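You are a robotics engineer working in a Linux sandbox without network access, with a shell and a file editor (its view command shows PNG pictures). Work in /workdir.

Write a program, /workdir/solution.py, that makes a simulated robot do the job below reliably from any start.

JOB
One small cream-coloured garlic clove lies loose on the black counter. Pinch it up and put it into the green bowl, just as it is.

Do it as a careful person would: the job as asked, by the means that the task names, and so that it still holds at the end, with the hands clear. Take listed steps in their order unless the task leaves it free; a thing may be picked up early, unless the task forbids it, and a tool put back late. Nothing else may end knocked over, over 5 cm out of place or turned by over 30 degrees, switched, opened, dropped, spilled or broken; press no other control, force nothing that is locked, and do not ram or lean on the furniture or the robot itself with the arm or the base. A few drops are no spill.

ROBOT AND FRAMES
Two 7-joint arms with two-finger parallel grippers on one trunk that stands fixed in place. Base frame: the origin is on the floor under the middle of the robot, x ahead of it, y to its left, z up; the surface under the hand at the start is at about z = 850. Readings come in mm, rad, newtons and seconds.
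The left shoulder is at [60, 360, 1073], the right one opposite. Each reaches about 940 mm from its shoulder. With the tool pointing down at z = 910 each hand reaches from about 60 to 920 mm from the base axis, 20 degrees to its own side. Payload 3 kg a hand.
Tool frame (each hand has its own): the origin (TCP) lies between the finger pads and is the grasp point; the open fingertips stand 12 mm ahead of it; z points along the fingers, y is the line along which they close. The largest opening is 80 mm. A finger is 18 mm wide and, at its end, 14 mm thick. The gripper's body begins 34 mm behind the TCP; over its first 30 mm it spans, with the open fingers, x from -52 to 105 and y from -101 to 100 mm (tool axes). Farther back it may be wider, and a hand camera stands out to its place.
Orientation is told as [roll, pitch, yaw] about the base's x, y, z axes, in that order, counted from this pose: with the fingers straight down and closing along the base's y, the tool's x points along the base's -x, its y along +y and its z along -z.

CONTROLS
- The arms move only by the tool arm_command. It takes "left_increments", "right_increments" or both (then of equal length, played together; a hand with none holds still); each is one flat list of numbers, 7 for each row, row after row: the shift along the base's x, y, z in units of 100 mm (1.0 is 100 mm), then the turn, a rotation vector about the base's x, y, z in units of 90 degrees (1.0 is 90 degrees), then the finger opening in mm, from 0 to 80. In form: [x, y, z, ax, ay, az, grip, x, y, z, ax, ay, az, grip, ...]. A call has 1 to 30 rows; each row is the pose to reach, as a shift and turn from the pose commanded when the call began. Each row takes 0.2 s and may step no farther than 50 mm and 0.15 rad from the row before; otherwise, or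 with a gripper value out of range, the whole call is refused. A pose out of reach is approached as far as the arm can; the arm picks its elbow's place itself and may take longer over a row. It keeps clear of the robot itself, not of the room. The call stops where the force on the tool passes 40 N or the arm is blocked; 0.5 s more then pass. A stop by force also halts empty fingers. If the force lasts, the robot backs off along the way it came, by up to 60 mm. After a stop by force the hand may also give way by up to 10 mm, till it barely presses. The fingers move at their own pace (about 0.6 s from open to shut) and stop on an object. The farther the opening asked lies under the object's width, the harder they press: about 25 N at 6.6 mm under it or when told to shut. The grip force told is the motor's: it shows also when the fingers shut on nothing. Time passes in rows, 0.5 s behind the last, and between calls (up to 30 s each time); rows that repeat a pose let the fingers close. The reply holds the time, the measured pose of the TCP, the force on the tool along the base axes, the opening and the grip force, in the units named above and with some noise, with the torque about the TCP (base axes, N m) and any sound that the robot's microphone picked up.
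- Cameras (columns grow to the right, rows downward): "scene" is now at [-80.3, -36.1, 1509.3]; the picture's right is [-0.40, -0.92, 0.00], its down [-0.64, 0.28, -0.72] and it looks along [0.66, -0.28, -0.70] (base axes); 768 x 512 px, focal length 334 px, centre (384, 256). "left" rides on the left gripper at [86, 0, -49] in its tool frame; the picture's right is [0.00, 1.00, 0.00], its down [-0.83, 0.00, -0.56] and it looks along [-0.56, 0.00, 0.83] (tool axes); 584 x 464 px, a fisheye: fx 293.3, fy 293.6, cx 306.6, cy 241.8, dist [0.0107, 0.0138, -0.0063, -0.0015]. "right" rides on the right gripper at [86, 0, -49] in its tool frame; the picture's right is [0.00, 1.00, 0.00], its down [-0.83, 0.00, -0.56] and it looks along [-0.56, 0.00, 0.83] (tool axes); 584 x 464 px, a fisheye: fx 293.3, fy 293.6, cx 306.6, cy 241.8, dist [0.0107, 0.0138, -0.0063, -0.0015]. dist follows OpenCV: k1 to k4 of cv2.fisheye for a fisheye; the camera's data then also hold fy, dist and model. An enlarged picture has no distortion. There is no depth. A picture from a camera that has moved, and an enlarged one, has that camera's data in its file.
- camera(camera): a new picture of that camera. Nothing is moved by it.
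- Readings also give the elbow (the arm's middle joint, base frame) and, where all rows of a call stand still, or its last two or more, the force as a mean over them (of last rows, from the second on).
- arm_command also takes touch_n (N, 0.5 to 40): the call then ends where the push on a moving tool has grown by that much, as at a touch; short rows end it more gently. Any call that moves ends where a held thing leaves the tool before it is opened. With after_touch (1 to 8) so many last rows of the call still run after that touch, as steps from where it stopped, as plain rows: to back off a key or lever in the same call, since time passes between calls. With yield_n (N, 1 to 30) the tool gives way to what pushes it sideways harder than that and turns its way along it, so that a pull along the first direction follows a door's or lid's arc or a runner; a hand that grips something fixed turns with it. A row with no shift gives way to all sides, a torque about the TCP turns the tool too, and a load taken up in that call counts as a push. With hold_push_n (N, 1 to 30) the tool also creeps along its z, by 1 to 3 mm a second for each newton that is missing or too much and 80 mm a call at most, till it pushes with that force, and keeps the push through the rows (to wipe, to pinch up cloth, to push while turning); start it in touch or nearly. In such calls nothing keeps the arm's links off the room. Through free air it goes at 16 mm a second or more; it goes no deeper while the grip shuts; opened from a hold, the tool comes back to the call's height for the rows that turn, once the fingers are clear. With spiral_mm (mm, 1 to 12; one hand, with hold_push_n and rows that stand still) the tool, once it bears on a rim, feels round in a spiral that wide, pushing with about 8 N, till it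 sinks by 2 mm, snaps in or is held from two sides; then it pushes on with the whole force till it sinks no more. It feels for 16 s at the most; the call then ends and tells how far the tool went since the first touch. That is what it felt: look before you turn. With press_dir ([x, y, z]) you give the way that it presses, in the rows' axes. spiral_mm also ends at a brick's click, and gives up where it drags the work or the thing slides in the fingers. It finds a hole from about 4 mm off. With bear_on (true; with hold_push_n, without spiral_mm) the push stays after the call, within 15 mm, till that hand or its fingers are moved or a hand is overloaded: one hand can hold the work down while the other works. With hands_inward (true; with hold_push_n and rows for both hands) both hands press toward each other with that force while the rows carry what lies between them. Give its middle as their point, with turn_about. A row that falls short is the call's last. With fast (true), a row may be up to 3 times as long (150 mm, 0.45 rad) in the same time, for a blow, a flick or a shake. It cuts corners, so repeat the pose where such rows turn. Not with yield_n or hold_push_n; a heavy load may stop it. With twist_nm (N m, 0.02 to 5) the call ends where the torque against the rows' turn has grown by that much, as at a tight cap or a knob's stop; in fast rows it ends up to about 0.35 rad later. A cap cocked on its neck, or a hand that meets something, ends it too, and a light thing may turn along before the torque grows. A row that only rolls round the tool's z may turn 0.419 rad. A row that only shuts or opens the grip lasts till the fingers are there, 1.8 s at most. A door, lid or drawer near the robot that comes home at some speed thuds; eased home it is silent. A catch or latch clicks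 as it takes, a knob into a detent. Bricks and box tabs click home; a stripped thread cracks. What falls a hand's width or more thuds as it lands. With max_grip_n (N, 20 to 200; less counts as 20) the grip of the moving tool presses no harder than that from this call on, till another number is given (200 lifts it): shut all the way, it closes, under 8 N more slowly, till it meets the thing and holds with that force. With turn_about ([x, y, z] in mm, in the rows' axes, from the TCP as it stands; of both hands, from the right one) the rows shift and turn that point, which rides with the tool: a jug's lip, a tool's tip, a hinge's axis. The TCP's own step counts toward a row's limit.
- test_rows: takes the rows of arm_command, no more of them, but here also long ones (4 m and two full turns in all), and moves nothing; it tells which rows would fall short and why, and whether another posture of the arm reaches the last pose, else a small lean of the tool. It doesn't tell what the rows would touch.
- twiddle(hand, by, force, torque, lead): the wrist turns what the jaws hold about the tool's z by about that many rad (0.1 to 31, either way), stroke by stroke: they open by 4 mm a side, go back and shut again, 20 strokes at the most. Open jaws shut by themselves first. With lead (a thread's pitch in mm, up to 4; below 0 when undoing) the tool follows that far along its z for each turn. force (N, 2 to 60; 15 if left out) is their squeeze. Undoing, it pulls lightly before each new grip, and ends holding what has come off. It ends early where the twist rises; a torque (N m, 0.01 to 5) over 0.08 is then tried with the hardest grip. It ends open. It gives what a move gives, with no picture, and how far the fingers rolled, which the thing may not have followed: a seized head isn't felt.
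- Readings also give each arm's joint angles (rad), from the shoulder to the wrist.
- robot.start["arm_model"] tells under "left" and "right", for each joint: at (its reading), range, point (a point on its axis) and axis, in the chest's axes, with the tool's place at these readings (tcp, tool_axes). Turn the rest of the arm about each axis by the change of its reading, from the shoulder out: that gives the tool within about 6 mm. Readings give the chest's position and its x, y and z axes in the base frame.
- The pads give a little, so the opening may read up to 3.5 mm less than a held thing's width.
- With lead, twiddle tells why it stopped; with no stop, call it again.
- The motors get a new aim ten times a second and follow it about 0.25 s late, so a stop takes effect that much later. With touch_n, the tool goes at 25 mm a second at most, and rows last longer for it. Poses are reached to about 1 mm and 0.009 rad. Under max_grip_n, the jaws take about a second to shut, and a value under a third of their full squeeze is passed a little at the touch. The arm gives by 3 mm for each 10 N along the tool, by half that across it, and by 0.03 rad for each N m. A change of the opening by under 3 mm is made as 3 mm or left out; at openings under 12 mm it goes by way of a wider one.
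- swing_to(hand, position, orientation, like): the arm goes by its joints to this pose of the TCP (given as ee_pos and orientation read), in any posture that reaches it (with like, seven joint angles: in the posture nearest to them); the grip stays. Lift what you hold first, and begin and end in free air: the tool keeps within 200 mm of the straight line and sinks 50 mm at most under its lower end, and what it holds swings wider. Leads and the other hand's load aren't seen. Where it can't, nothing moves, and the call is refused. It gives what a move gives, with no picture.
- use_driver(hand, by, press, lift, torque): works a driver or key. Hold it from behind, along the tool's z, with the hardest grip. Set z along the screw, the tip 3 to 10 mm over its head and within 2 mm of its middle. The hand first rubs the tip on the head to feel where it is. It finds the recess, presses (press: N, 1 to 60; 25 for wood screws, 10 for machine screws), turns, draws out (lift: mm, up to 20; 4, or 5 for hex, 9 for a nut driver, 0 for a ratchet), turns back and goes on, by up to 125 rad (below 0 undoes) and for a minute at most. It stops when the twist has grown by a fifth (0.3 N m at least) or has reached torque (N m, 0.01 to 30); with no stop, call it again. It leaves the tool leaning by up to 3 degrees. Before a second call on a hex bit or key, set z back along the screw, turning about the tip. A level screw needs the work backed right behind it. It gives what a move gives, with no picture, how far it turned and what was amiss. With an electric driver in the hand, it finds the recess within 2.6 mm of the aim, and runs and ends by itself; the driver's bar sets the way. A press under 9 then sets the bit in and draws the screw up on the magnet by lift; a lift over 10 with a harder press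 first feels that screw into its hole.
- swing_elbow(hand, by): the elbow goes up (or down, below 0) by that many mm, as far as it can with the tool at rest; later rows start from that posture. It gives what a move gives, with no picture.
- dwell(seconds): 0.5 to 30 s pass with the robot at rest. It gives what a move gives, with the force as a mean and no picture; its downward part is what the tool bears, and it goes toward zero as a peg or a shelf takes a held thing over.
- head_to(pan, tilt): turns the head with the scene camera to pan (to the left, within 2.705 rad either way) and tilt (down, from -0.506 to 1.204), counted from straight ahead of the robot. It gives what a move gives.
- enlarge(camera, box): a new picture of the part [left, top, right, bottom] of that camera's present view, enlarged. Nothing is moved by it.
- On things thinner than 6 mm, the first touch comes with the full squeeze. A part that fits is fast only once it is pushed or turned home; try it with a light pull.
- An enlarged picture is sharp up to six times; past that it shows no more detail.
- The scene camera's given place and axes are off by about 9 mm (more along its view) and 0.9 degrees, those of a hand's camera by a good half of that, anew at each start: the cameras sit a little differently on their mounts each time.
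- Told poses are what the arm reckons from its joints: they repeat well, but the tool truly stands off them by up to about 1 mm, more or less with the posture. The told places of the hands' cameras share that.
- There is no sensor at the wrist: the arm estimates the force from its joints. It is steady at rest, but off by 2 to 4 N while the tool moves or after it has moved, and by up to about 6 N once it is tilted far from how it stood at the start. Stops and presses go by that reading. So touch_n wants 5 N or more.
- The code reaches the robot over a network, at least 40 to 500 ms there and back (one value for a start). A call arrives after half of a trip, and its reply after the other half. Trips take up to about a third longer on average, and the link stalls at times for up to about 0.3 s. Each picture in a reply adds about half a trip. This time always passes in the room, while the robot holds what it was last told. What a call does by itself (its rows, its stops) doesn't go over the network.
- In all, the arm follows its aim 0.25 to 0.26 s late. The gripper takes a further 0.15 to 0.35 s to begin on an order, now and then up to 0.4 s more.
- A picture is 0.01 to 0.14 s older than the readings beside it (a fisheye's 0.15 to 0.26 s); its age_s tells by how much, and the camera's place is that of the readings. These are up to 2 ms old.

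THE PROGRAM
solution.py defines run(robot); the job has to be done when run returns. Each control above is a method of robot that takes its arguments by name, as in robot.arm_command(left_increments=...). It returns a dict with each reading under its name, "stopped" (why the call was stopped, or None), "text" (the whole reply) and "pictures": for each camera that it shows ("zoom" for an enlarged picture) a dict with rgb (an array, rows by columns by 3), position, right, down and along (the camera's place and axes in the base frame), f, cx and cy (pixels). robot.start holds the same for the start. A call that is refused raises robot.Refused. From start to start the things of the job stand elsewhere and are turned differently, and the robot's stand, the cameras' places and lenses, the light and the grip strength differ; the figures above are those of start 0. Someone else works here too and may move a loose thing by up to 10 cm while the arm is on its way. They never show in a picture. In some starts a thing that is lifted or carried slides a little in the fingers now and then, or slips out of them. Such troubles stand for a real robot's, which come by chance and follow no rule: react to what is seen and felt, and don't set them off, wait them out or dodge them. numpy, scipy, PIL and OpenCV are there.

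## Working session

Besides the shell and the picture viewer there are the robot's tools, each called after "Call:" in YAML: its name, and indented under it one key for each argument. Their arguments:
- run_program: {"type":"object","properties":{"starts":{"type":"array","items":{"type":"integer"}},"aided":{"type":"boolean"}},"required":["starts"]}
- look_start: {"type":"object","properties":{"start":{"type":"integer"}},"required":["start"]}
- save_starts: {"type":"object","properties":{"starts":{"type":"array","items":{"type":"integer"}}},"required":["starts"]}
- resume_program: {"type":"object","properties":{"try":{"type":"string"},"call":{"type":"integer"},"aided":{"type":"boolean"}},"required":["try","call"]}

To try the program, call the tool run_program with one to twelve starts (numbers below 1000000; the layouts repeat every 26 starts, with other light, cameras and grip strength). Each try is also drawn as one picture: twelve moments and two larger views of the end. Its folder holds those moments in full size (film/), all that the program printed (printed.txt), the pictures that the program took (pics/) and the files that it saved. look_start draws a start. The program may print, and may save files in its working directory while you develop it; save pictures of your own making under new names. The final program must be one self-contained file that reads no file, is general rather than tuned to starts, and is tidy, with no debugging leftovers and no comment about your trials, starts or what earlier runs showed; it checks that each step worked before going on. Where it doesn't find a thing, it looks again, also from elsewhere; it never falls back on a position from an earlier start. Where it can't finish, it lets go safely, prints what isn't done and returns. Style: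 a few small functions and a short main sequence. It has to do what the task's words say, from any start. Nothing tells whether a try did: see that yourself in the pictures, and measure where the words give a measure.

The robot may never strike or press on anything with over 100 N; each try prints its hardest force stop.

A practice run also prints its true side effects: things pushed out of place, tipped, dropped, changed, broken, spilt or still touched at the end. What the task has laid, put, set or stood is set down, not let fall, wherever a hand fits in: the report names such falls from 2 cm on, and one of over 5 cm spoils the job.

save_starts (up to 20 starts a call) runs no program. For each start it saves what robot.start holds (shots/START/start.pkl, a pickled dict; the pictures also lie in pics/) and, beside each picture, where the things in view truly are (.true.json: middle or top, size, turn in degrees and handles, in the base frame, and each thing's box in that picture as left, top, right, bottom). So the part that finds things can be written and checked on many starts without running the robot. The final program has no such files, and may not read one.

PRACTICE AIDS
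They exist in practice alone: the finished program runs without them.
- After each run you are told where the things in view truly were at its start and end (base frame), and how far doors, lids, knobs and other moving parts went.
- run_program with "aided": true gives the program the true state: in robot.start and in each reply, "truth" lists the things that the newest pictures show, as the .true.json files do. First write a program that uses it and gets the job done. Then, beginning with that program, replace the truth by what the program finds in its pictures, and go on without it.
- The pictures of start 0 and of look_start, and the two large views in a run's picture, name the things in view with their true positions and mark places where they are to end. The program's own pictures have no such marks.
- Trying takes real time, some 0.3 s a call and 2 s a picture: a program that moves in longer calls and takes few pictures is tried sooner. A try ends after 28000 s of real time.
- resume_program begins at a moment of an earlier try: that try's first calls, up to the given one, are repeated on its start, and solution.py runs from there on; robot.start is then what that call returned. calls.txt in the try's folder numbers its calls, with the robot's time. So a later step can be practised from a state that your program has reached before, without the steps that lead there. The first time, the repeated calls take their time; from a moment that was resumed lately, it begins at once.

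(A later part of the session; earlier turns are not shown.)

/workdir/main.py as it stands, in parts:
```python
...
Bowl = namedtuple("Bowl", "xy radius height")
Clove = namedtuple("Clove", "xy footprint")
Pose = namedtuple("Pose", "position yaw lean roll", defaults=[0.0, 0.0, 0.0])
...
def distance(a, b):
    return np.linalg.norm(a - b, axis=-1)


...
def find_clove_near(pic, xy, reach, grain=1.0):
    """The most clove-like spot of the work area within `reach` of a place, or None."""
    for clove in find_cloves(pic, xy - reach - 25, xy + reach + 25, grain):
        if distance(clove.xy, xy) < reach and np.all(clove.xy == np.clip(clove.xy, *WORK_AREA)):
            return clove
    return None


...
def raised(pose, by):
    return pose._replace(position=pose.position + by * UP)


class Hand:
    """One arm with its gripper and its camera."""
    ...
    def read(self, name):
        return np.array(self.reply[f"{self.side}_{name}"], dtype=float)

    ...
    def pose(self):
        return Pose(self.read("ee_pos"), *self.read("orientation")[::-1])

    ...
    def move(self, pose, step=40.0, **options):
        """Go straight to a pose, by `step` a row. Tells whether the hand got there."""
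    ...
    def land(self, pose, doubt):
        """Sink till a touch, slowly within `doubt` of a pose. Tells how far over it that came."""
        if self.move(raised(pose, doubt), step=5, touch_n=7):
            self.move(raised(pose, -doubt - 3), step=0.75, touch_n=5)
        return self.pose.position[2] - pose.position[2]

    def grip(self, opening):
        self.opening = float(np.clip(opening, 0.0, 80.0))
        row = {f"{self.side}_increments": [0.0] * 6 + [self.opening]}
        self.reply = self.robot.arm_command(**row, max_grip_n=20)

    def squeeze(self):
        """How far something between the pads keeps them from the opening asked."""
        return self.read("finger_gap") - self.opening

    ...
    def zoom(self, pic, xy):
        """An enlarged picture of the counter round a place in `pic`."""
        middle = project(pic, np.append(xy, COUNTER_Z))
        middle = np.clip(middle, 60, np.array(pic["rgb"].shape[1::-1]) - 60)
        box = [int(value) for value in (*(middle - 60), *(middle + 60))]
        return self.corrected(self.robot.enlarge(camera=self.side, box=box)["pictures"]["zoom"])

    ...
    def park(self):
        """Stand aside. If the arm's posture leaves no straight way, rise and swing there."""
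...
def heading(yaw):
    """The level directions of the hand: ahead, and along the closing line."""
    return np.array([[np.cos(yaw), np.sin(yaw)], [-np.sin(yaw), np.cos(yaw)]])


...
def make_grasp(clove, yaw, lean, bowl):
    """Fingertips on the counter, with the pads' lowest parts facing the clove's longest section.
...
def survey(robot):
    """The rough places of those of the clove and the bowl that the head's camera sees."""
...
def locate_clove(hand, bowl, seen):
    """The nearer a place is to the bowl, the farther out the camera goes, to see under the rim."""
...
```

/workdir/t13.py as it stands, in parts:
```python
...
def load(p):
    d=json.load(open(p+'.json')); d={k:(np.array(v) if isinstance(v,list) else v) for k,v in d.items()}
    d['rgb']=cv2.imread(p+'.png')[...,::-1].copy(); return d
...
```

```bash
cd /workdir && cat > exp13.py <<'EOF'

import json, random
def husks(hand):
    g = [t for t in hand.reply.get('truth', []) if 'garlic' in t['name']]
    return sorted(g, key=lambda t: (t['name'] != 'garlic husk', t['size'][0]))
def wrap(d): return np.radians((d + 180) % 360 - 180)
def run(robot):
    hands = [Hand(robot, 'left'), Hand(robot, 'right')]
    for h in hands: h.park()
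    seen = survey(robot); H = hands[1]
    rnd = random.Random(int(robot.start['left_ee_pos'][0] * 10) + SEED)
    c, pic = locate_clove(H, Bowl(seen['bowl'], 76, 68), seen)
    c = find_clove_near(H.zoom(pic, c.xy), c.xy, 10, grain=0.25)
    H.move(raised(H.pose, 1))
    t = husks(H)[0]; home = np.array(t['centre'][:2])
    local = (c.footprint - t['centre'][:2]) @ heading(np.radians(t['yaw'] + 90)).T
    bowl = Bowl(np.array([0, 0.]), 76, 68)
    out = []
    for dyaw, lean, mode in trials(rnd):
        t = husks(H)[0]; y0 = wrap(t['yaw'] + 90)
        if abs(t['tilt'] - 90) > 5 or t['centre'][2] not in (855, 856) or distance(home, t['centre'][:2]) > 60: print('clove lost', t['centre'], t['tilt']); break
        fp = local @ heading(y0) + t['centre'][:2]
        dy = dyaw + rnd.uniform(-6, 6); yaw = y0 + np.radians(dy)
        if abs(yaw) > 1.95: continue
        g = make_grasp(Clove(fp.mean(0), fp), yaw, lean, bowl)
        down = g.down._replace(position=g.down.position + np.r_[rnd.uniform(-1, 1), rnd.uniform(-1, 1), 0])
        H.opening = g.opening - 3 + rnd.uniform(-0.7, 0.7)
        H.move(raised(down, 20))
        dz = H.land(down, 3); z0 = H.pose.position[2]; heard = []; ok = False; steps = []
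        while H.opening > 8:
            H.grip(H.opening - 3); heard += ['close ' + H.reply['heard']] if 'heard' in H.reply else []
            steps.append([round(H.opening, 1), float(H.read('finger_gap')), float(H.read('gripper_force'))])
            if H.reply['stopped'] or H.pose.position[2] > z0 + 0.9: break
            if H.squeeze() > 2.4: ok = True; break
        stop = H.reply['stopped']
        t1 = husks(H)[0]; y1 = wrap(t1['yaw'] + 90); p = H.pose
        if ok:
            H.move(raised(p, 25))
            back = np.clip(home - np.array(t1['centre'][:2]), -20, 20)
            H.move(Pose(p.position + np.r_[back, 6], p.yaw - (y1 if abs(yaw - y1) < 1.85 else 0), p.lean))
            heard += ['carry ' + H.reply['heard']] if 'heard' in H.reply else []
        t2 = husks(H)[0]; held = [float(H.read('finger_gap')), float(H.read('gripper_force'))]; rel = []
        for op in {'fast': [40 if dyaw < 40 else 45], 'step': [H.opening + 3, H.opening + 6, H.opening + 9, H.opening + 12, 45]}[mode]:
            H.grip(op); heard += ['open ' + H.reply['heard']] if 'heard' in H.reply else []
            rel.append([round(op, 1), float(H.read('finger_gap')), float(H.read('gripper_force')), husks(H)[0]['centre'][2]])
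        t3 = husks(H)[0]
        H.move(raised(H.pose, 20))
        out.append(dict(s=[dyaw, lean, mode], dy=round(dy, 1), ok=ok, turn=round(np.degrees(y1 - y0)), heard=heard, stop=stop and stop[:90], steps=steps[-2:], held=held, rel=rel,
                        kick=round(float(distance(np.array(t2['centre'][:2]), np.array(t3['centre'][:2]))), 1), spin=round(np.degrees(wrap(t3['yaw'] - t2['yaw']))), tilt=[t2['tilt'], t3['tilt']], z=[t2['centre'][2], t3['centre'][2]]))
        if any('pop' in h for h in heard): print('HEARD', heard, out[-1]['s']); break
    json.dump(out, open('out.json', 'w'))
    print(len(out), 'pinches', sum(bool(o['stop']) for o in out), 'stops', sum(not o['ok'] for o in out), 'not ok', sum(o['kick'] > 5 for o in out), 'kicks')
    H.move(raised(H.pose, 300))
SEED=5
def trials(rnd):
    T=[(d,l,m) for d,l in ((-9,-0.4),(-9,-0.4),(-9,0.4),(-9,0.8),(81,0.0),(81,0.4)) for m in ('fast','step')]*4
    rnd.shuffle(T); return T
EOF
cat main.py exp13.py > solution.py
```

```text
(no output)
```

Call:
run_program:
  starts: [52,54,57,58,59,60,61,62,63,64,83,80]
  aided: true

```text
start 52: the program ran to its end; ended at 987 s after 653 calls; force stops 0; side effects: none; picture: runs/036_start52/film.png
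truly, at the start (base frame, mm): bowl middle [548.0, -236.0, 884.0], turned 47.0 degrees; garlic husk middle [467.0, 28.0, 856.0], turned -90.0 degrees; garlic husk middle [467.0, 27.0, 853.0], turned -90.0 degrees
truly, at the end (base frame, mm): bowl middle [548.0, -236.0, 884.0], turned 47.0 degrees; garlic husk middle [467.0, 28.0, 856.0], turned -87.0 degrees; garlic husk middle [467.0, 27.0, 853.0], turned -87.0 degrees; ramekin middle [687.0, 230.0, 873.0], turned -90.0 degrees
48 pinches 0 stops 0 not ok 0 kicks

start 54: the program ran to its end; ended at 987 s after 655 calls; force stops 0; side effects: none; picture: runs/036_start54/film.png
truly, at the start (base frame, mm): bowl middle [493.0, -291.0, 884.0], turned -74.0 degrees; garlic husk middle [417.0, 78.0, 856.0], turned -90.0 degrees; garlic husk middle [417.0, 77.0, 853.0], turned -90.0 degrees; ramekin middle [557.0, 280.0, 873.0], turned -90.0 degrees
truly, at the end (base frame, mm): bowl middle [493.0, -291.0, 884.0], turned -74.0 degrees; garlic husk middle [417.0, 79.0, 856.0], turned -90.0 degrees; garlic husk middle [417.0, 78.0, 853.0], turned -90.0 degrees; ramekin middle [557.0, 280.0, 873.0], turned -90.0 degrees
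48 pinches 0 stops 0 not ok 0 kicks

start 57: the program ran to its end; ended at 920 s after 649 calls; force stops 0; side effects: none; picture: runs/036_start57/film.png
truly, at the start (base frame, mm): bowl middle [696.0, -166.0, 884.0], turned 133.0 degrees; garlic husk middle [417.0, 78.0, 856.0], turned -90.0 degrees; garlic husk middle [417.0, 77.0, 853.0], turned -90.0 degrees; ramekin middle [644.0, 280.0, 873.0], turned -90.0 degrees
truly, at the end (base frame, mm): bowl middle [696.0, -166.0, 884.0], turned 133.0 degrees; garlic husk middle [417.0, 78.0, 856.0], turned -89.0 degrees; garlic husk middle [417.0, 77.0, 853.0], turned -89.0 degrees; ramekin middle [644.0, 280.0, 873.0], turned -90.0 degrees
48 pinches 0 stops 0 not ok 0 kicks

start 58: the program ran to its end; ended at 901 s after 646 calls; force stops 0; side effects: none; picture: runs/036_start58/film.png
truly, at the start (base frame, mm): bowl middle [771.0, -110.0, 884.0], turned 85.0 degrees; garlic husk middle [417.0, 128.0, 856.0], turned -90.0 degrees; garlic husk middle [417.0, 127.0, 853.0], turned -90.0 degrees; ramekin middle [596.0, 330.0, 873.0], turned -90.0 degrees
truly, at the end (base frame, mm): bowl middle [771.0, -110.0, 884.0], turned 85.0 degrees; garlic husk middle [417.0, 129.0, 856.0], turned -87.0 degrees; garlic husk middle [417.0, 128.0, 853.0], turned -87.0 degrees; ramekin middle [596.0, 330.0, 873.0], turned -90.0 degrees
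48 pinches 0 stops 0 not ok 0 kicks

start 59: the program ran to its end; ended at 910 s after 651 calls; force stops 1, the hardest at 40 N; side effects: none; picture: runs/036_start59/film.png
truly, at the start (base frame, mm): bowl middle [656.0, 116.0, 884.0], turned -150.0 degrees; ramekin middle [426.0, 330.0, 873.0], turned -90.0 degrees; garlic husk middle [417.0, 128.0, 856.0], turned -90.0 degrees; garlic husk middle [417.0, 127.0, 853.0], turned -90.0 degrees
truly, at the end (base frame, mm): bowl middle [656.0, 116.0, 884.0], turned -150.0 degrees; garlic husk middle [418.0, 129.0, 856.0], turned -88.0 degrees; garlic husk middle [418.0, 128.0, 853.0], turned -88.0 degrees; ramekin middle [426.0, 330.0, 873.0], turned -90.0 degrees
48 pinches 1 stops 1 not ok 0 kicks

start 60: the program ran to its end; ended at 978 s after 646 calls; force stops 0; side effects: none; picture: runs/036_start60/film.png
truly, at the start (base frame, mm): bowl middle [741.0, -126.0, 884.0], turned -41.0 degrees; ramekin middle [679.0, 330.0, 873.0], turned -90.0 degrees; garlic husk middle [417.0, 128.0, 856.0], turned -90.0 degrees; garlic husk middle [417.0, 127.0, 853.0], turned -90.0 degrees
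truly, at the end (base frame, mm): bowl middle [741.0, -126.0, 884.0], turned -41.0 degrees; garlic husk middle [417.0, 128.0, 856.0], turned -90.0 degrees; garlic husk middle [417.0, 127.0, 853.0], turned -90.0 degrees; ramekin middle [679.0, 330.0, 873.0], turned -90.0 degrees
48 pinches 0 stops 0 not ok 0 kicks

start 61: the program crashed; ended at 397 s after 251 calls; force stops 1, the hardest at 79 N; side effects: none; picture: runs/036_start61/film.png
truly, at the start (base frame, mm): bowl middle [607.0, -165.0, 884.0], turned -13.0 degrees; garlic husk middle [417.0, 28.0, 856.0], turned -90.0 degrees; garlic husk middle [417.0, 27.0, 853.0], turned -90.0 degrees; ramekin middle [480.0, 381.0, 873.0], turned -90.0 degrees
truly, at the end (base frame, mm): bowl middle [607.0, -165.0, 884.0], turned -13.0 degrees; ramekin middle [480.0, 381.0, 873.0], turned -90.0 degrees
Traceback (most recent call last):
  File "solution.py", line 654, in run
    t1 = husks(H)[0]; y1 = wrap(t1['yaw'] + 90); p = H.pose
         ~~~~~~~~^^^
IndexError: list index out of range

start 62: the program ran to its end; ended at 1066 s after 650 calls; force stops 0; side effects: none; picture: runs/036_start62/film.png
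truly, at the start (base frame, mm): bowl middle [600.0, -73.0, 884.0], turned 146.0 degrees; ramekin middle [563.0, 280.0, 873.0], turned -90.0 degrees
truly, at the end (base frame, mm): bowl middle [600.0, -73.0, 884.0], turned 146.0 degrees; garlic husk middle [417.0, 78.0, 856.0], turned -88.0 degrees; garlic husk middle [417.0, 77.0, 853.0], turned -88.0 degrees; ramekin middle [563.0, 280.0, 873.0], turned -90.0 degrees
48 pinches 0 stops 0 not ok 0 kicks

start 63: the program ran to its end; ended at 953 s after 660 calls; force stops 0; side effects: none; picture: runs/036_start63/film.png
truly, at the start (base frame, mm): bowl middle [402.0, -204.0, 884.0], turned 37.0 degrees; ramekin middle [480.0, 249.0, 873.0], turned -90.0 degrees; garlic husk middle [417.0, 78.0, 856.0], turned -90.0 degrees; garlic husk middle [417.0, 77.0, 853.0], turned -90.0 degrees
truly, at the end (base frame, mm): bowl middle [402.0, -204.0, 884.0], turned 37.0 degrees; garlic husk middle [417.0, 77.0, 856.0], turned -88.0 degrees; garlic husk middle [417.0, 76.0, 853.0], turned -88.0 degrees; ramekin middle [480.0, 249.0, 873.0], turned -90.0 degrees
48 pinches 0 stops 0 not ok 0 kicks

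start 64: the program ran to its end; ended at 1030 s after 647 calls; force stops 0; side effects: none; picture: runs/036_start64/film.png
truly, at the start (base frame, mm): bowl middle [744.0, -224.0, 884.0], turned 167.0 degrees; ramekin middle [546.0, 230.0, 873.0], turned -90.0 degrees; garlic husk middle [417.0, 28.0, 856.0], turned -90.0 degrees; garlic husk middle [417.0, 27.0, 853.0], turned -90.0 degrees
truly, at the end (base frame, mm): bowl middle [744.0, -224.0, 884.0], turned 167.0 degrees; garlic husk middle [416.0, 28.0, 856.0], turned -89.0 degrees; garlic husk middle [416.0, 27.0, 853.0], turned -89.0 degrees; ramekin middle [546.0, 230.0, 873.0], turned -90.0 degrees
48 pinches 0 stops 0 not ok 0 kicks

start 83: the program ran to its end; ended at 917 s after 651 calls; force stops 1, the hardest at 40 N; side effects: none; picture: runs/036_start83/film.png
truly, at the start (base frame, mm): bowl middle [696.0, -166.0, 884.0], turned 133.0 degrees; ramekin middle [644.0, 280.0, 873.0], turned -90.0 degrees; garlic husk middle [417.0, 78.0, 856.0], turned -90.0 degrees; garlic husk middle [417.0, 77.0, 853.0], turned -90.0 degrees
truly, at the end (base frame, mm): bowl middle [696.0, -166.0, 884.0], turned 133.0 degrees; garlic husk middle [417.0, 78.0, 856.0], turned -89.0 degrees; garlic husk middle [417.0, 77.0, 853.0], turned -89.0 degrees; ramekin middle [644.0, 280.0, 873.0], turned -90.0 degrees
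48 pinches 1 stops 1 not ok 0 kicks

start 80: the program ran to its end; ended at 1098 s after 655 calls; force stops 0; side effects: none; picture: runs/036_start80/film.png
truly, at the start (base frame, mm): bowl middle [493.0, -291.0, 884.0], turned -74.0 degrees; garlic husk middle [417.0, 78.0, 856.0], turned -90.0 degrees; garlic husk middle [417.0, 77.0, 853.0], turned -90.0 degrees; ramekin middle [557.0, 280.0, 873.0], turned -90.0 degrees
truly, at the end (base frame, mm): bowl middle [493.0, -291.0, 884.0], turned -74.0 degrees; garlic husk middle [417.0, 77.0, 856.0], turned -89.0 degrees; garlic husk middle [417.0, 77.0, 853.0], turned -89.0 degrees; ramekin middle [557.0, 280.0, 873.0], turned -90.0 degrees
48 pinches 0 stops 0 not ok 0 kicks
```

```bash
cd /workdir; tail -14 runs/036_start61/calls.txt | cut -c1-420; python3 - <<'EOF'
import json,glob,collections,numpy as np
R=collections.defaultdict(list)
for f in glob.glob('runs/036_*/out.json'):
    for o in json.load(open(f)):
        R[tuple(o['s'])].append(o)
        if o['stop'] or o['heard']: print(f,o)
for k,v in sorted(R.items()):
    print(k,len(v),'kick',np.percentile([o['kick'] for o in v],[50,90,100]),'spin',np.percentile([abs(o['spin']) for o in v],[50,90,100]),'force',np.percentile([o['held'][1] for o in v],[0,50,100]), 'stuck',sum(o['z'][1]>857 for o in v))
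EOF
```

```text
238 375.7 s arm_command
239 377.2 s arm_command
240 378.4 s arm_command
241 379.4 s arm_command
242 380.5 s arm_command
243 381.9 s arm_command
244 382.8 s arm_command
245 387.4 s arm_command
246 388.9 s arm_command
247 391.4 s arm_command
248 392.9 s arm_command
249 394.4 s arm_command
250 395.9 s arm_command
251 397.1 s arm_command
runs/036_start59/out.json {'s': [-9, -0.4, 'step'], 'dy': -10.8, 'ok': False, 'turn': 1, 'heard': [], 'stop': 'stopped in row 1 (right hand): the force on the tool passed its limit at 40 N (the reading', 'steps': [[18.8, 19.3, 0.0], [15.8, 16.2, 0.1]], 'held': [16.2, 0.1], 'rel': [[18.8, 19.3, 0.0, 856.0], [21.8, 22.1, 0.1, 856.0], [24.8, 25.2, 0.2, 856.0], [27.8, 28.3, 0.0, 856.0], [45, 45.2, 0.1, 856.0]], 'kick': 0.0, 'spin': 0, 'tilt': [90, 90], 'z': [856.0, 856.0]}
runs/036_start83/out.json {'s': [-9, -0.4, 'fast'], 'dy': -14.5, 'ok': False, 'turn': -10, 'heard': [], 'stop': 'stopped in row 1 (right hand): the force on the tool passed its limit at 40 N (the reading', 'steps': [[17.1, 16.9, 0.1], [14.1, 14.0, 0.2]], 'held': [14.0, 0.2], 'rel': [[40, 40.0, 0.0, 856.0]], 'kick': 0.0, 'spin': 0, 'tilt': [90, 90], 'z': [856.0, 856.0]}
(-9, -0.4, 'fast') 88 kick [1.  1.4 2.8] spin [2. 3. 5.] force [ 0.2 13.8 21.8] stuck 0
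(-9, -0.4, 'step') 88 kick [0.   1.12 2.  ] spin [1. 3. 4.] force [ 0.1 13.3 21.7] stuck 0
(-9, 0.4, 'fast') 44 kick [0.   1.28 1.4 ] spin [3.  4.7 7. ] force [ 6.7 16.8 26. ] stuck 0
(-9, 0.4, 'step') 44 kick [0.  1.4 1.4] spin [3. 4. 6.] force [ 5.8  17.15 21.2 ] stuck 0
(-9, 0.8, 'fast') 44 kick [1.   1.28 2.2 ] spin [ 3.  5. 10.] force [ 6.3  11.85 22.2 ] stuck 0
(-9, 0.8, 'step') 44 kick [0.  1.  1.4] spin [2. 4. 6.] force [ 5.4  11.35 22.1 ] stuck 0
(81, 0.0, 'fast') 44 kick [0.  1.  1.4] spin [0. 1. 1.] force [10.7  17.25 22.5 ] stuck 0
(81, 0.0, 'step') 44 kick [0.  1.  1.4] spin [0. 1. 1.] force [ 8.3  17.25 22.1 ] stuck 0
(81, 0.4, 'fast') 44 kick [0.  1.  1.4] spin [0. 1. 1.] force [10.3 16.7 21.6] stuck 0
(81, 0.4, 'step') 44 kick [0.  1.  1.4] spin [0. 1. 1.] force [10.6  16.85 21.8 ] stuck 0
```

View /workdir/runs/036_start61/film.png

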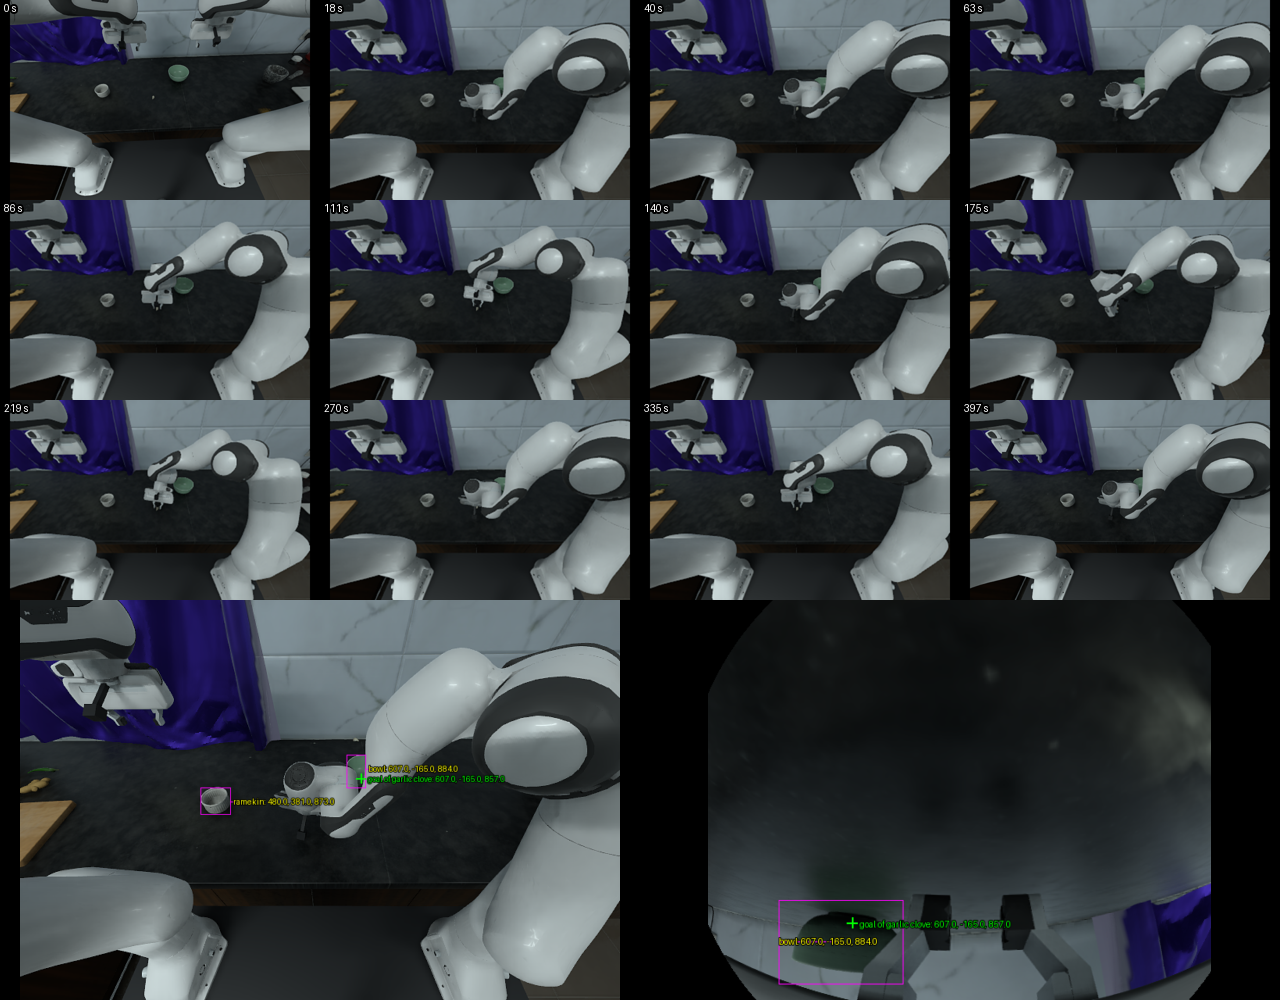

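```bash
cd /workdir && python3 - <<'EOF'
s=open('exp13.py').read()
s=s.replace("if abs(yaw) > 1.95: continue","if abs(yaw) > 3.1: yaw = 3.1")
s=s.replace("p.yaw - (y1 if abs(yaw - y1) < 1.85 else 0)","min(3.1, p.yaw - y1 - 0.08)")
s=s.replace("[40 if dyaw < 40 else 45]","[40]")
s=s.replace("""        t1 = husks(H)[0];""","""        if not husks(H): print('GONE', dy, lean, stop, steps, heard); break
        t1 = husks(H)[0];""")
s=s.replace("        H.move(raised(down, 20))\n","        if not out: H.move(raised(down, 90))\n        if not H.move(raised(down, 20)): print('unreached', dy, lean); continue\n")
s=s[:s.index("SEED=5")]+'''SEED=6
def trials(rnd):
    T=[(d,l,'fast') for d,l in ((171,0.4),(171,0.6),(171,0.8),(171,0.8))]*14
    rnd.shuffle(T); return T
'''
open('exp14.py','w').write(s)
EOF
cat main.py exp14.py > solution.py
```

```text
(no output)
```

Call:
run_program:
  starts: [52,54,57,58,59,60,61,62,55,64,83,78]
  aided: true

```text
start 52: the program ran to its end; ended at 528 s after 350 calls; force stops 1, the hardest at 76 N; side effects: none; picture: runs/037_start52/film.png
truly, at the start (base frame, mm): bowl middle [548.0, -236.0, 884.0], turned 47.0 degrees; garlic husk middle [467.0, 28.0, 856.0], turned -90.0 degrees; garlic husk middle [467.0, 27.0, 853.0], turned -90.0 degrees
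truly, at the end (base frame, mm): bowl middle [548.0, -236.0, 884.0], turned 47.0 degrees; ramekin middle [687.0, 230.0, 873.0], turned -90.0 degrees; garlic husk middle [739.0, 159.0, 855.0], turned -13.0 degrees; garlic husk middle [743.0, 160.0, 856.0], turned -13.0 degrees
clove lost [739.0, 159.0, 855.0] 104
29 pinches 1 stops 1 not ok 1 kicks

start 54: the program ran to its end; ended at 1047 s after 672 calls; force stops 0; side effects: none; picture: runs/037_start54/film.png
truly, at the start (base frame, mm): bowl middle [493.0, -291.0, 884.0], turned -74.0 degrees; garlic husk middle [417.0, 78.0, 856.0], turned -90.0 degrees; garlic husk middle [417.0, 77.0, 853.0], turned -90.0 degrees; ramekin middle [557.0, 280.0, 873.0], turned -90.0 degrees
truly, at the end (base frame, mm): bowl middle [493.0, -291.0, 884.0], turned -74.0 degrees; garlic husk middle [418.0, 80.0, 856.0], turned -94.0 degrees; garlic husk middle [418.0, 79.0, 853.0], turned -94.0 degrees; ramekin middle [557.0, 280.0, 873.0], turned -90.0 degrees
56 pinches 0 stops 0 not ok 0 kicks

start 57: the program ran to its end; ended at 984 s after 666 calls; force stops 0; side effects: none; picture: runs/037_start57/film.png
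truly, at the start (base frame, mm): bowl middle [696.0, -166.0, 884.0], turned 133.0 degrees; garlic husk middle [417.0, 78.0, 856.0], turned -90.0 degrees; garlic husk middle [417.0, 77.0, 853.0], turned -90.0 degrees; ramekin middle [644.0, 280.0, 873.0], turned -90.0 degrees
truly, at the end (base frame, mm): bowl middle [696.0, -166.0, 884.0], turned 133.0 degrees; garlic husk middle [417.0, 78.0, 856.0], turned -94.0 degrees; garlic husk middle [417.0, 77.0, 853.0], turned -94.0 degrees; ramekin middle [644.0, 280.0, 873.0], turned -90.0 degrees
56 pinches 0 stops 0 not ok 0 kicks

start 58: the program ran to its end; ended at 971 s after 665 calls; force stops 0; side effects: none; picture: runs/037_start58/film.png
truly, at the start (base frame, mm): bowl middle [771.0, -110.0, 884.0], turned 85.0 degrees; garlic husk middle [417.0, 128.0, 856.0], turned -90.0 degrees; garlic husk middle [417.0, 127.0, 853.0], turned -90.0 degrees; ramekin middle [596.0, 330.0, 873.0], turned -90.0 degrees
truly, at the end (base frame, mm): bowl middle [771.0, -110.0, 884.0], turned 85.0 degrees; garlic husk middle [418.0, 130.0, 856.0], turned -93.0 degrees; garlic husk middle [418.0, 129.0, 853.0], turned -93.0 degrees; ramekin middle [596.0, 330.0, 873.0], turned -90.0 degrees
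56 pinches 0 stops 0 not ok 0 kicks

start 59: the program ran to its end; ended at 954 s after 671 calls; force stops 0; side effects: none; picture: runs/037_start59/film.png
truly, at the start (base frame, mm): bowl middle [656.0, 116.0, 884.0], turned -150.0 degrees; ramekin middle [426.0, 330.0, 873.0], turned -90.0 degrees; garlic husk middle [417.0, 128.0, 856.0], turned -90.0 degrees; garlic husk middle [417.0, 127.0, 853.0], turned -90.0 degrees
truly, at the end (base frame, mm): bowl middle [656.0, 116.0, 884.0], turned -150.0 degrees; garlic husk middle [417.0, 129.0, 856.0], turned -94.0 degrees; garlic husk middle [417.0, 128.0, 853.0], turned -94.0 degrees; ramekin middle [426.0, 330.0, 873.0], turned -90.0 degrees
56 pinches 0 stops 0 not ok 0 kicks

start 60: the program ran to its end; ended at 1000 s after 659 calls; force stops 0; side effects: none; picture: runs/037_start60/film.png
truly, at the start (base frame, mm): bowl middle [741.0, -126.0, 884.0], turned -41.0 degrees; ramekin middle [679.0, 330.0, 873.0], turned -90.0 degrees; garlic husk middle [417.0, 128.0, 856.0], turned -90.0 degrees; garlic husk middle [417.0, 127.0, 853.0], turned -90.0 degrees
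truly, at the end (base frame, mm): bowl middle [741.0, -126.0, 884.0], turned -41.0 degrees; garlic husk middle [417.0, 128.0, 856.0], turned -94.0 degrees; garlic husk middle [417.0, 128.0, 853.0], turned -94.0 degrees; ramekin middle [679.0, 330.0, 873.0], turned -90.0 degrees
56 pinches 0 stops 0 not ok 0 kicks

start 61: the program ran to its end; ended at 1042 s after 667 calls; force stops 1, the hardest at 40 N; side effects: none; picture: runs/037_start61/film.png
truly, at the start (base frame, mm): bowl middle [607.0, -165.0, 884.0], turned -13.0 degrees; garlic husk middle [417.0, 28.0, 856.0], turned -90.0 degrees; garlic husk middle [417.0, 27.0, 853.0], turned -90.0 degrees; ramekin middle [480.0, 381.0, 873.0], turned -90.0 degrees
truly, at the end (base frame, mm): bowl middle [607.0, -165.0, 884.0], turned -13.0 degrees; garlic husk middle [418.0, 28.0, 856.0], turned -94.0 degrees; garlic husk middle [417.0, 27.0, 853.0], turned -94.0 degrees; ramekin middle [480.0, 381.0, 873.0], turned -90.0 degrees
56 pinches 1 stops 1 not ok 0 kicks

start 62: the program ran to its end; ended at 1076 s after 657 calls; force stops 0; side effects: none; picture: runs/037_start62/film.png
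truly, at the start (base frame, mm): bowl middle [600.0, -73.0, 884.0], turned 146.0 degrees; ramekin middle [563.0, 280.0, 873.0], turned -90.0 degrees
truly, at the end (base frame, mm): bowl middle [600.0, -73.0, 884.0], turned 146.0 degrees; garlic husk middle [417.0, 78.0, 856.0], turned -94.0 degrees; garlic husk middle [417.0, 77.0, 853.0], turned -94.0 degrees; ramekin middle [563.0, 280.0, 873.0], turned -90.0 degrees
56 pinches 0 stops 0 not ok 0 kicks

start 55: the program ran to its end; ended at 1166 s after 663 calls; force stops 0; side effects: none; picture: runs/037_start55/film.png
truly, at the start (base frame, mm): bowl middle [686.0, 137.0, 884.0], turned 23.0 degrees; ramekin middle [530.0, 312.0, 873.0], turned -90.0 degrees; garlic husk middle [467.0, 78.0, 856.0], turned -90.0 degrees; garlic husk middle [467.0, 77.0, 853.0], turned -90.0 degrees
truly, at the end (base frame, mm): bowl middle [686.0, 137.0, 884.0], turned 23.0 degrees; garlic husk middle [467.0, 79.0, 856.0], turned -93.0 degrees; garlic husk middle [467.0, 78.0, 853.0], turned -93.0 degrees; ramekin middle [530.0, 312.0, 873.0], turned -90.0 degrees
56 pinches 0 stops 0 not ok 0 kicks

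start 64: the program ran to its end; ended at 1019 s after 649 calls; force stops 0; side effects: none; picture: runs/037_start64/film.png
truly, at the start (base frame, mm): bowl middle [744.0, -224.0, 884.0], turned 167.0 degrees; ramekin middle [546.0, 230.0, 873.0], turned -90.0 degrees; garlic husk middle [417.0, 28.0, 856.0], turned -90.0 degrees; garlic husk middle [417.0, 27.0, 853.0], turned -90.0 degrees
truly, at the end (base frame, mm): bowl middle [744.0, -224.0, 884.0], turned 167.0 degrees; garlic husk middle [417.0, 28.0, 856.0], turned -96.0 degrees; garlic husk middle [417.0, 27.0, 853.0], turned -96.0 degrees; ramekin middle [546.0, 230.0, 873.0], turned -90.0 degrees
56 pinches 0 stops 0 not ok 0 kicks

start 83: the program ran to its end; ended at 932 s after 666 calls; force stops 0; side effects: none; picture: runs/037_start83/film.png
truly, at the start (base frame, mm): bowl middle [696.0, -166.0, 884.0], turned 133.0 degrees; ramekin middle [644.0, 280.0, 873.0], turned -90.0 degrees; garlic husk middle [417.0, 78.0, 856.0], turned -90.0 degrees; garlic husk middle [417.0, 77.0, 853.0], turned -90.0 degrees
truly, at the end (base frame, mm): bowl middle [696.0, -166.0, 884.0], turned 133.0 degrees; garlic husk middle [417.0, 78.0, 856.0], turned -93.0 degrees; garlic husk middle [417.0, 77.0, 853.0], turned -93.0 degrees; ramekin middle [644.0, 280.0, 873.0], turned -90.0 degrees
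56 pinches 0 stops 0 not ok 0 kicks

start 78: the program ran to its end; ended at 907 s after 671 calls; force stops 1, the hardest at 40 N; side effects: none; picture: runs/037_start78/film.png
truly, at the start (base frame, mm): bowl middle [548.0, -236.0, 884.0], turned 47.0 degrees; garlic husk middle [467.0, 28.0, 856.0], turned -90.0 degrees; garlic husk middle [467.0, 27.0, 853.0], turned -90.0 degrees; ramekin middle [687.0, 230.0, 873.0], turned -90.0 degrees
truly, at the end (base frame, mm): bowl middle [548.0, -236.0, 884.0], turned 47.0 degrees; garlic husk middle [466.0, 28.0, 856.0], turned -93.0 degrees; garlic husk middle [466.0, 27.0, 853.0], turned -93.0 degrees; ramekin middle [687.0, 230.0, 873.0], turned -90.0 degrees
56 pinches 1 stops 1 not ok 0 kicks
```

```bash
cd /workdir; python3 - <<'EOF'
import json,glob,collections,numpy as np
R=collections.defaultdict(list)
for f in glob.glob('runs/037_*/out.json'):
    for o in json.load(open(f)):
        R[tuple(o['s'])].append(o)
        if o['stop'] or o['heard']: print(f,o)
for k,v in sorted(R.items()):
    print(k,len(v),'kick',np.percentile([o['kick'] for o in v],[50,90,100]),'turn',np.percentile([abs(o['turn']) for o in v],[50,90,100]),'force',np.percentile([o['held'][1] for o in v],[0,50,100]), 'stuck',sum(o['z'][1]>857 for o in v))
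EOF
```

```text
runs/037_start78/out.json {'s': [171, 0.8, 'fast'], 'dy': 176.5, 'ok': False, 'turn': -3, 'heard': [], 'stop': 'stopped in row 1 (right hand): the force on the tool passed its limit at 40 N (the reading', 'steps': [[18.2, 18.2, 0.1], [15.2, 15.4, 1.6]], 'held': [15.4, 1.6], 'rel': [[40, 39.6, 0.1, 856.0]], 'kick': 0.0, 'spin': 1, 'tilt': [90, 90], 'z': [856.0, 856.0]}
runs/037_start52/out.json {'s': [171, 0.4, 'fast'], 'dy': 166.1, 'ok': False, 'turn': 61, 'heard': ['close thud'], 'stop': 'stopped in row 1 (right hand): the force on the tool passed its limit at 76 N (the reading', 'steps': [[19.5, 19.1, 0.1], [16.5, 16.2, 0.0]], 'held': [16.2, 0.0], 'rel': [[40, 40.1, 0.1, 855.0]], 'kick': 17.5, 'spin': 20, 'tilt': [104, 104], 'z': [855.0, 855.0]}
runs/037_start61/out.json {'s': [171, 0.8, 'fast'], 'dy': 169.7, 'ok': False, 'turn': -3, 'heard': [], 'stop': 'stopped in row 1 (right hand): the force on the tool passed its limit at 40 N (the reading', 'steps': [[19.3, 19.2, 0.0], [16.3, 16.2, 0.1]], 'held': [16.2, 0.1], 'rel': [[40, 40.2, 0.1, 856.0]], 'kick': 0.0, 'spin': 0, 'tilt': [90, 90], 'z': [856.0, 856.0]}
(171, 0.4, 'fast') 163 kick [ 1.   1.4 17.5] turn [ 1.  4. 61.] force [ 0.  13.4 22.7] stuck 0
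(171, 0.6, 'fast') 157 kick [1.  1.4 2.2] turn [1. 2. 8.] force [ 5.6 13.5 26.4] stuck 0
(171, 0.8, 'fast') 325 kick [1.  1.4 3.2] turn [ 1.  2. 16.] force [ 0.1 13.7 26.3] stuck 0
```

```bash
cd /workdir && sed -n 1,60p main.py; wc -l main.py; awk 'length>100{print FILENAME": "FNR": "length}' main.py; python3 -m pyflakes main.py 2>&1 | head; sed -n '/^def close_gently/,$p' main.py
```

```text
"""Pinch a loose garlic clove off the counter and set it down in the green bowl."""
from collections import namedtuple
from contextlib import suppress
from itertools import product

import cv2
import numpy as np
from scipy.optimize import least_squares
from scipy.spatial import cKDTree
from scipy.spatial.transform import Rotation

# Lengths are in mm, angles in rad and forces in N. Places of an arm are those of the left one.
COUNTER_Z = 850.0
WORK_AREA = np.array([[230.0, -600.0], [850.0, 600.0]])
UP = np.array([0.0, 0.0, 1.0])
SHOULDER = np.array([60.0, 360.0])
PARK = np.array([450.0, 450.0, 1200.0])
HEAD_VIEWS = [(0.0, 0.85), (0.4, 0.85), (-0.4, 0.85)]
SEARCH_PLACES = np.array([(440, 0), (440, -180), (620, -150), (640, 60), (640, 280), (440, 220)])
ATTEMPTS = 10

# The hand, in its tool frame.
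TIP_AHEAD = 12.0
TIP_HALF_WIDTH = 9.0
BODY_BEHIND = 34.0
CAMERA_AT = np.array([86.0, 0.0, -49.0])
CAMERA_TILT = 0.59
METAL_TIP = np.array([[8.7, 9.0, 12.0], [8.7, 13.7, 12.0], [8.7, 13.7, -1.0], [8.7, 9.0, -1.0]])
FINGER_BOXES = [((-9, 0, -7), (9, 14, 12)), ((-11, 9, -34), (11, 27, -7))]
BODY_BOXES = [((-21, -101, -60), (21, 101, -34)), ((-30, -101, -115), (30, 101, -60)),
              ((-54, -16, -83), (-30, 16, -46)), ((72, -16, -90), (110, 16, -48)),
              ((30, -6, -100), (80, 6, -70))]
GRIP_STEP = 3.0
YAWS = np.radians(np.arange(-175, 176, 5))
LEANS = (0.0, 0.2, -0.2, 0.4, -0.4, 0.6, 0.8)

Bowl = namedtuple("Bowl", "xy radius height")
Clove = namedtuple("Clove", "xy footprint")
Pose = namedtuple("Pose", "position yaw lean roll", defaults=[0.0, 0.0, 0.0])
Grasp = namedtuple("Grasp", "above down opening")


class Setback(Exception):
    """A step of the job didn't work."""


def check(worked, otherwise):
    if not worked:
        raise Setback(otherwise)


def distance(a, b):
    return np.linalg.norm(a - b, axis=-1)


# ---------------------------------------------------------------- camera geometry

def camera_axes(pic):
    return np.array([pic["right"], pic["down"], pic["along"]])

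618 main.py
python3.13: No module named pyflakes
def close_gently(hand):
    """Close in small steps till the clove is held. Gives up if a finger climbs its sloping side."""
    level = hand.pose.position[2]
    while hand.opening > 5 + GRIP_STEP:
        hand.grip(hand.opening - GRIP_STEP)
        if "pop" in hand.reply.get("heard", ""):
            print("A pop was heard: the clove's husk may have cracked.")
        if hand.reply["stopped"] or hand.pose.position[2] > level + 0.9:
            return False
        if hand.squeeze() > 2.4:
            return True
    return False


def keep_hold(hand):
    """Take up the slack if the clove has slid between the pads, and make sure it is still there."""
    if not hand.holds():
        hand.grip(hand.opening - GRIP_STEP)
    check(hand.holds(), "the clove has slipped out")


def pinch_up(hand, grasp):
    """Set the fingertips on the counter beside the clove, pinch it and lift it."""
    pinched = abs(hand.land(grasp.down, doubt=4)) < 3.5 and close_gently(hand)
    if not pinched:
        hand.grip(grasp.opening)
    check(hand.move(grasp.above, step=12), "the hand didn't rise from the counter")
    check(pinched, "the pinch didn't take the clove")
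    keep_hold(hand)


def carry_over_bowl(hand, bowl, seen):
    """Bring the clove over the bowl, following it if it has moved. Gives the pose to let go in."""
    for _ in range(4):
        release = plan_release(hand, bowl)
        check(hand.move(raised(release, 66), step=25), "the hand didn't get over the bowl")
        keep_hold(hand)
        aim, bowl = bowl.xy, find_bowl(hand.look()) or locate_bowl(hand, seen)[0]
        seen["bowl"] = bowl.xy
        if distance(bowl.xy, aim) < 10:
            return plan_release(hand, bowl)
    raise Setback("the bowl doesn't stay in place")


def let_go(hand):
    hand.grip(max(40, hand.opening + 15))
    hand.move(raised(hand.pose, 80), step=15)
    hand.grip(80)


def set_down(hand, release):
    """Lower the clove as deep as the hand goes into the bowl and let go there."""
    if abs(hand.land(release, doubt=8)) > 8:
        hand.move(raised(release, 66), step=15)
        raise Setback("the hand didn't meet the bowl's rim")
    let_go(hand)


def put_clove_in_bowl(hand, seen, tried):
    bowl, pic = locate_bowl(hand, seen)
    if tried and clove_lies_in(pic, bowl):
        return
    plan_release(hand, bowl)  # Only a hand that reaches the bowl takes the clove.
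    tried.append(hover_over_clove(hand, bowl, seen, tried))
    pinch_up(hand, tried[-1])
    set_down(hand, carry_over_bowl(hand, bowl, seen))
    bowl, pic = locate_bowl(hand, seen)
    check(clove_lies_in(pic, bowl), "the clove doesn't show in the bowl")


def recover(hand, tried):
    """Lay a clove that is still held back where it was taken, and open the hand."""
    if tried and hand.holds():
        hand.move(tried[-1].above, step=25)
        hand.land(tried[-1].down, doubt=4)
        let_go(hand)
    hand.grip(80)


def run(robot):
    hands = [Hand(robot, "left"), Hand(robot, "right")]
    seen, tried = {}, []
    outcome = "Not done: the clove has not been put into the green bowl."
    for _ in range(ATTEMPTS):
        for hand in hands:
            hand.park()
        seen |= survey(robot)
        hand = choose_hand(hands, seen.values())
        try:
            put_clove_in_bowl(hand, seen, tried)
            outcome = "Done: the clove lies in the green bowl."
            break
        except (Setback, robot.Refused) as trouble:
            print(f"Setback: {trouble}.")
            recover(hand, tried)
    hand.park()
    print(outcome)
```

```bash
cd /workdir && python3 - <<'EOF'
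import glob,re,collections
rows=[]
for f in sorted(glob.glob('runs/0*/log.txt')):
    prev=None
    for l in open(f):
        m=re.match(r"\s*(\d+) t([\d.]+) \w n(\d+) (\{.*?\}).* ask ([\d.]+) gap ([\d.]+) gf ([\d.]+)",l)
        if not m: continue
        n,t,ask,gap,gf=int(m[1]),float(m[2]),float(m[5]),float(m[6]),float(m[7])
        if prev and 'max_grip' in m[4] and abs(prev[2]-ask-3)<0.11 and n==prev[0]+1: rows.append((t-prev[1],ask,gap,gf,f,n))
        prev=(n,t,ask)
print(len(rows), 'under12', sum(r[1]<12 for r in rows))
for r in rows:
    if r[0]>2.2: print(r)
EOF
python3 - <<'EOF'
import glob,collections
for pat in ('036','037'):
    c=collections.Counter()
    for f in glob.glob(f'/workdir/runs/{pat}_*/calls.txt'):
        t=[float(l.split()[1]) for l in open(f) if l.split()[0].isdigit()]
        c.update(round(b-a) for a,b in zip(t,t[1:]))
    print(pat,sorted(c.items()))
EOF
```

```text
970 under12 43
(5.699999999999996, 16.9, 21.0, 10.1, 'runs/012_start1/log.txt', 22)
(5.599999999999998, 11.0, 15.4, 10.6, 'runs/012_start7/log.txt', 22)
(2.3000000000000007, 23.0, 23.0, 0.2, 'runs/012_start8/log.txt', 23)
(5.699999999999989, 9.0, 13.9, 18.7, 'runs/026_start3/log.txt', 236)
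(5.700000000000017, 7.6, 11.8, 11.5, 'runs/032_start1/log.txt', 137)
(5.599999999999994, 11.6, 16.4, 16.6, 'runs/032_start30/log.txt', 189)
(5.799999999999997, 10.8, 15.6, 16.8, 'runs/035_start64/log.txt', 55)
(5.600000000000001, 10.3, 15.2, 14.4, 'runs/035_start82/log.txt', 47)
(5.6000000000000085, 10.7, 15.1, 18.2, 'runs/035_start83/log.txt', 69)
(5.6000000000000085, 10.2, 15.2, 13.9, 'runs/035_start84/log.txt', 58)
(5.900000000000006, 9.9, 14.9, 19.0, 'runs/035_start88/log.txt', 53)
036 [(0, 49), (1, 4817), (2, 2072), (3, 137), (4, 199), (5, 24), (6, 104)]
037 [(0, 47), (1, 5013), (2, 2171), (3, 103), (4, 11), (5, 2), (6, 297)]
```

```bash
cd /workdir && cp main.py solution.py && cp main.py main_v038.py && grep -n -i "truth\|open(\|trial\|start [0-9]" solution.py
```

```text
(no output)
```

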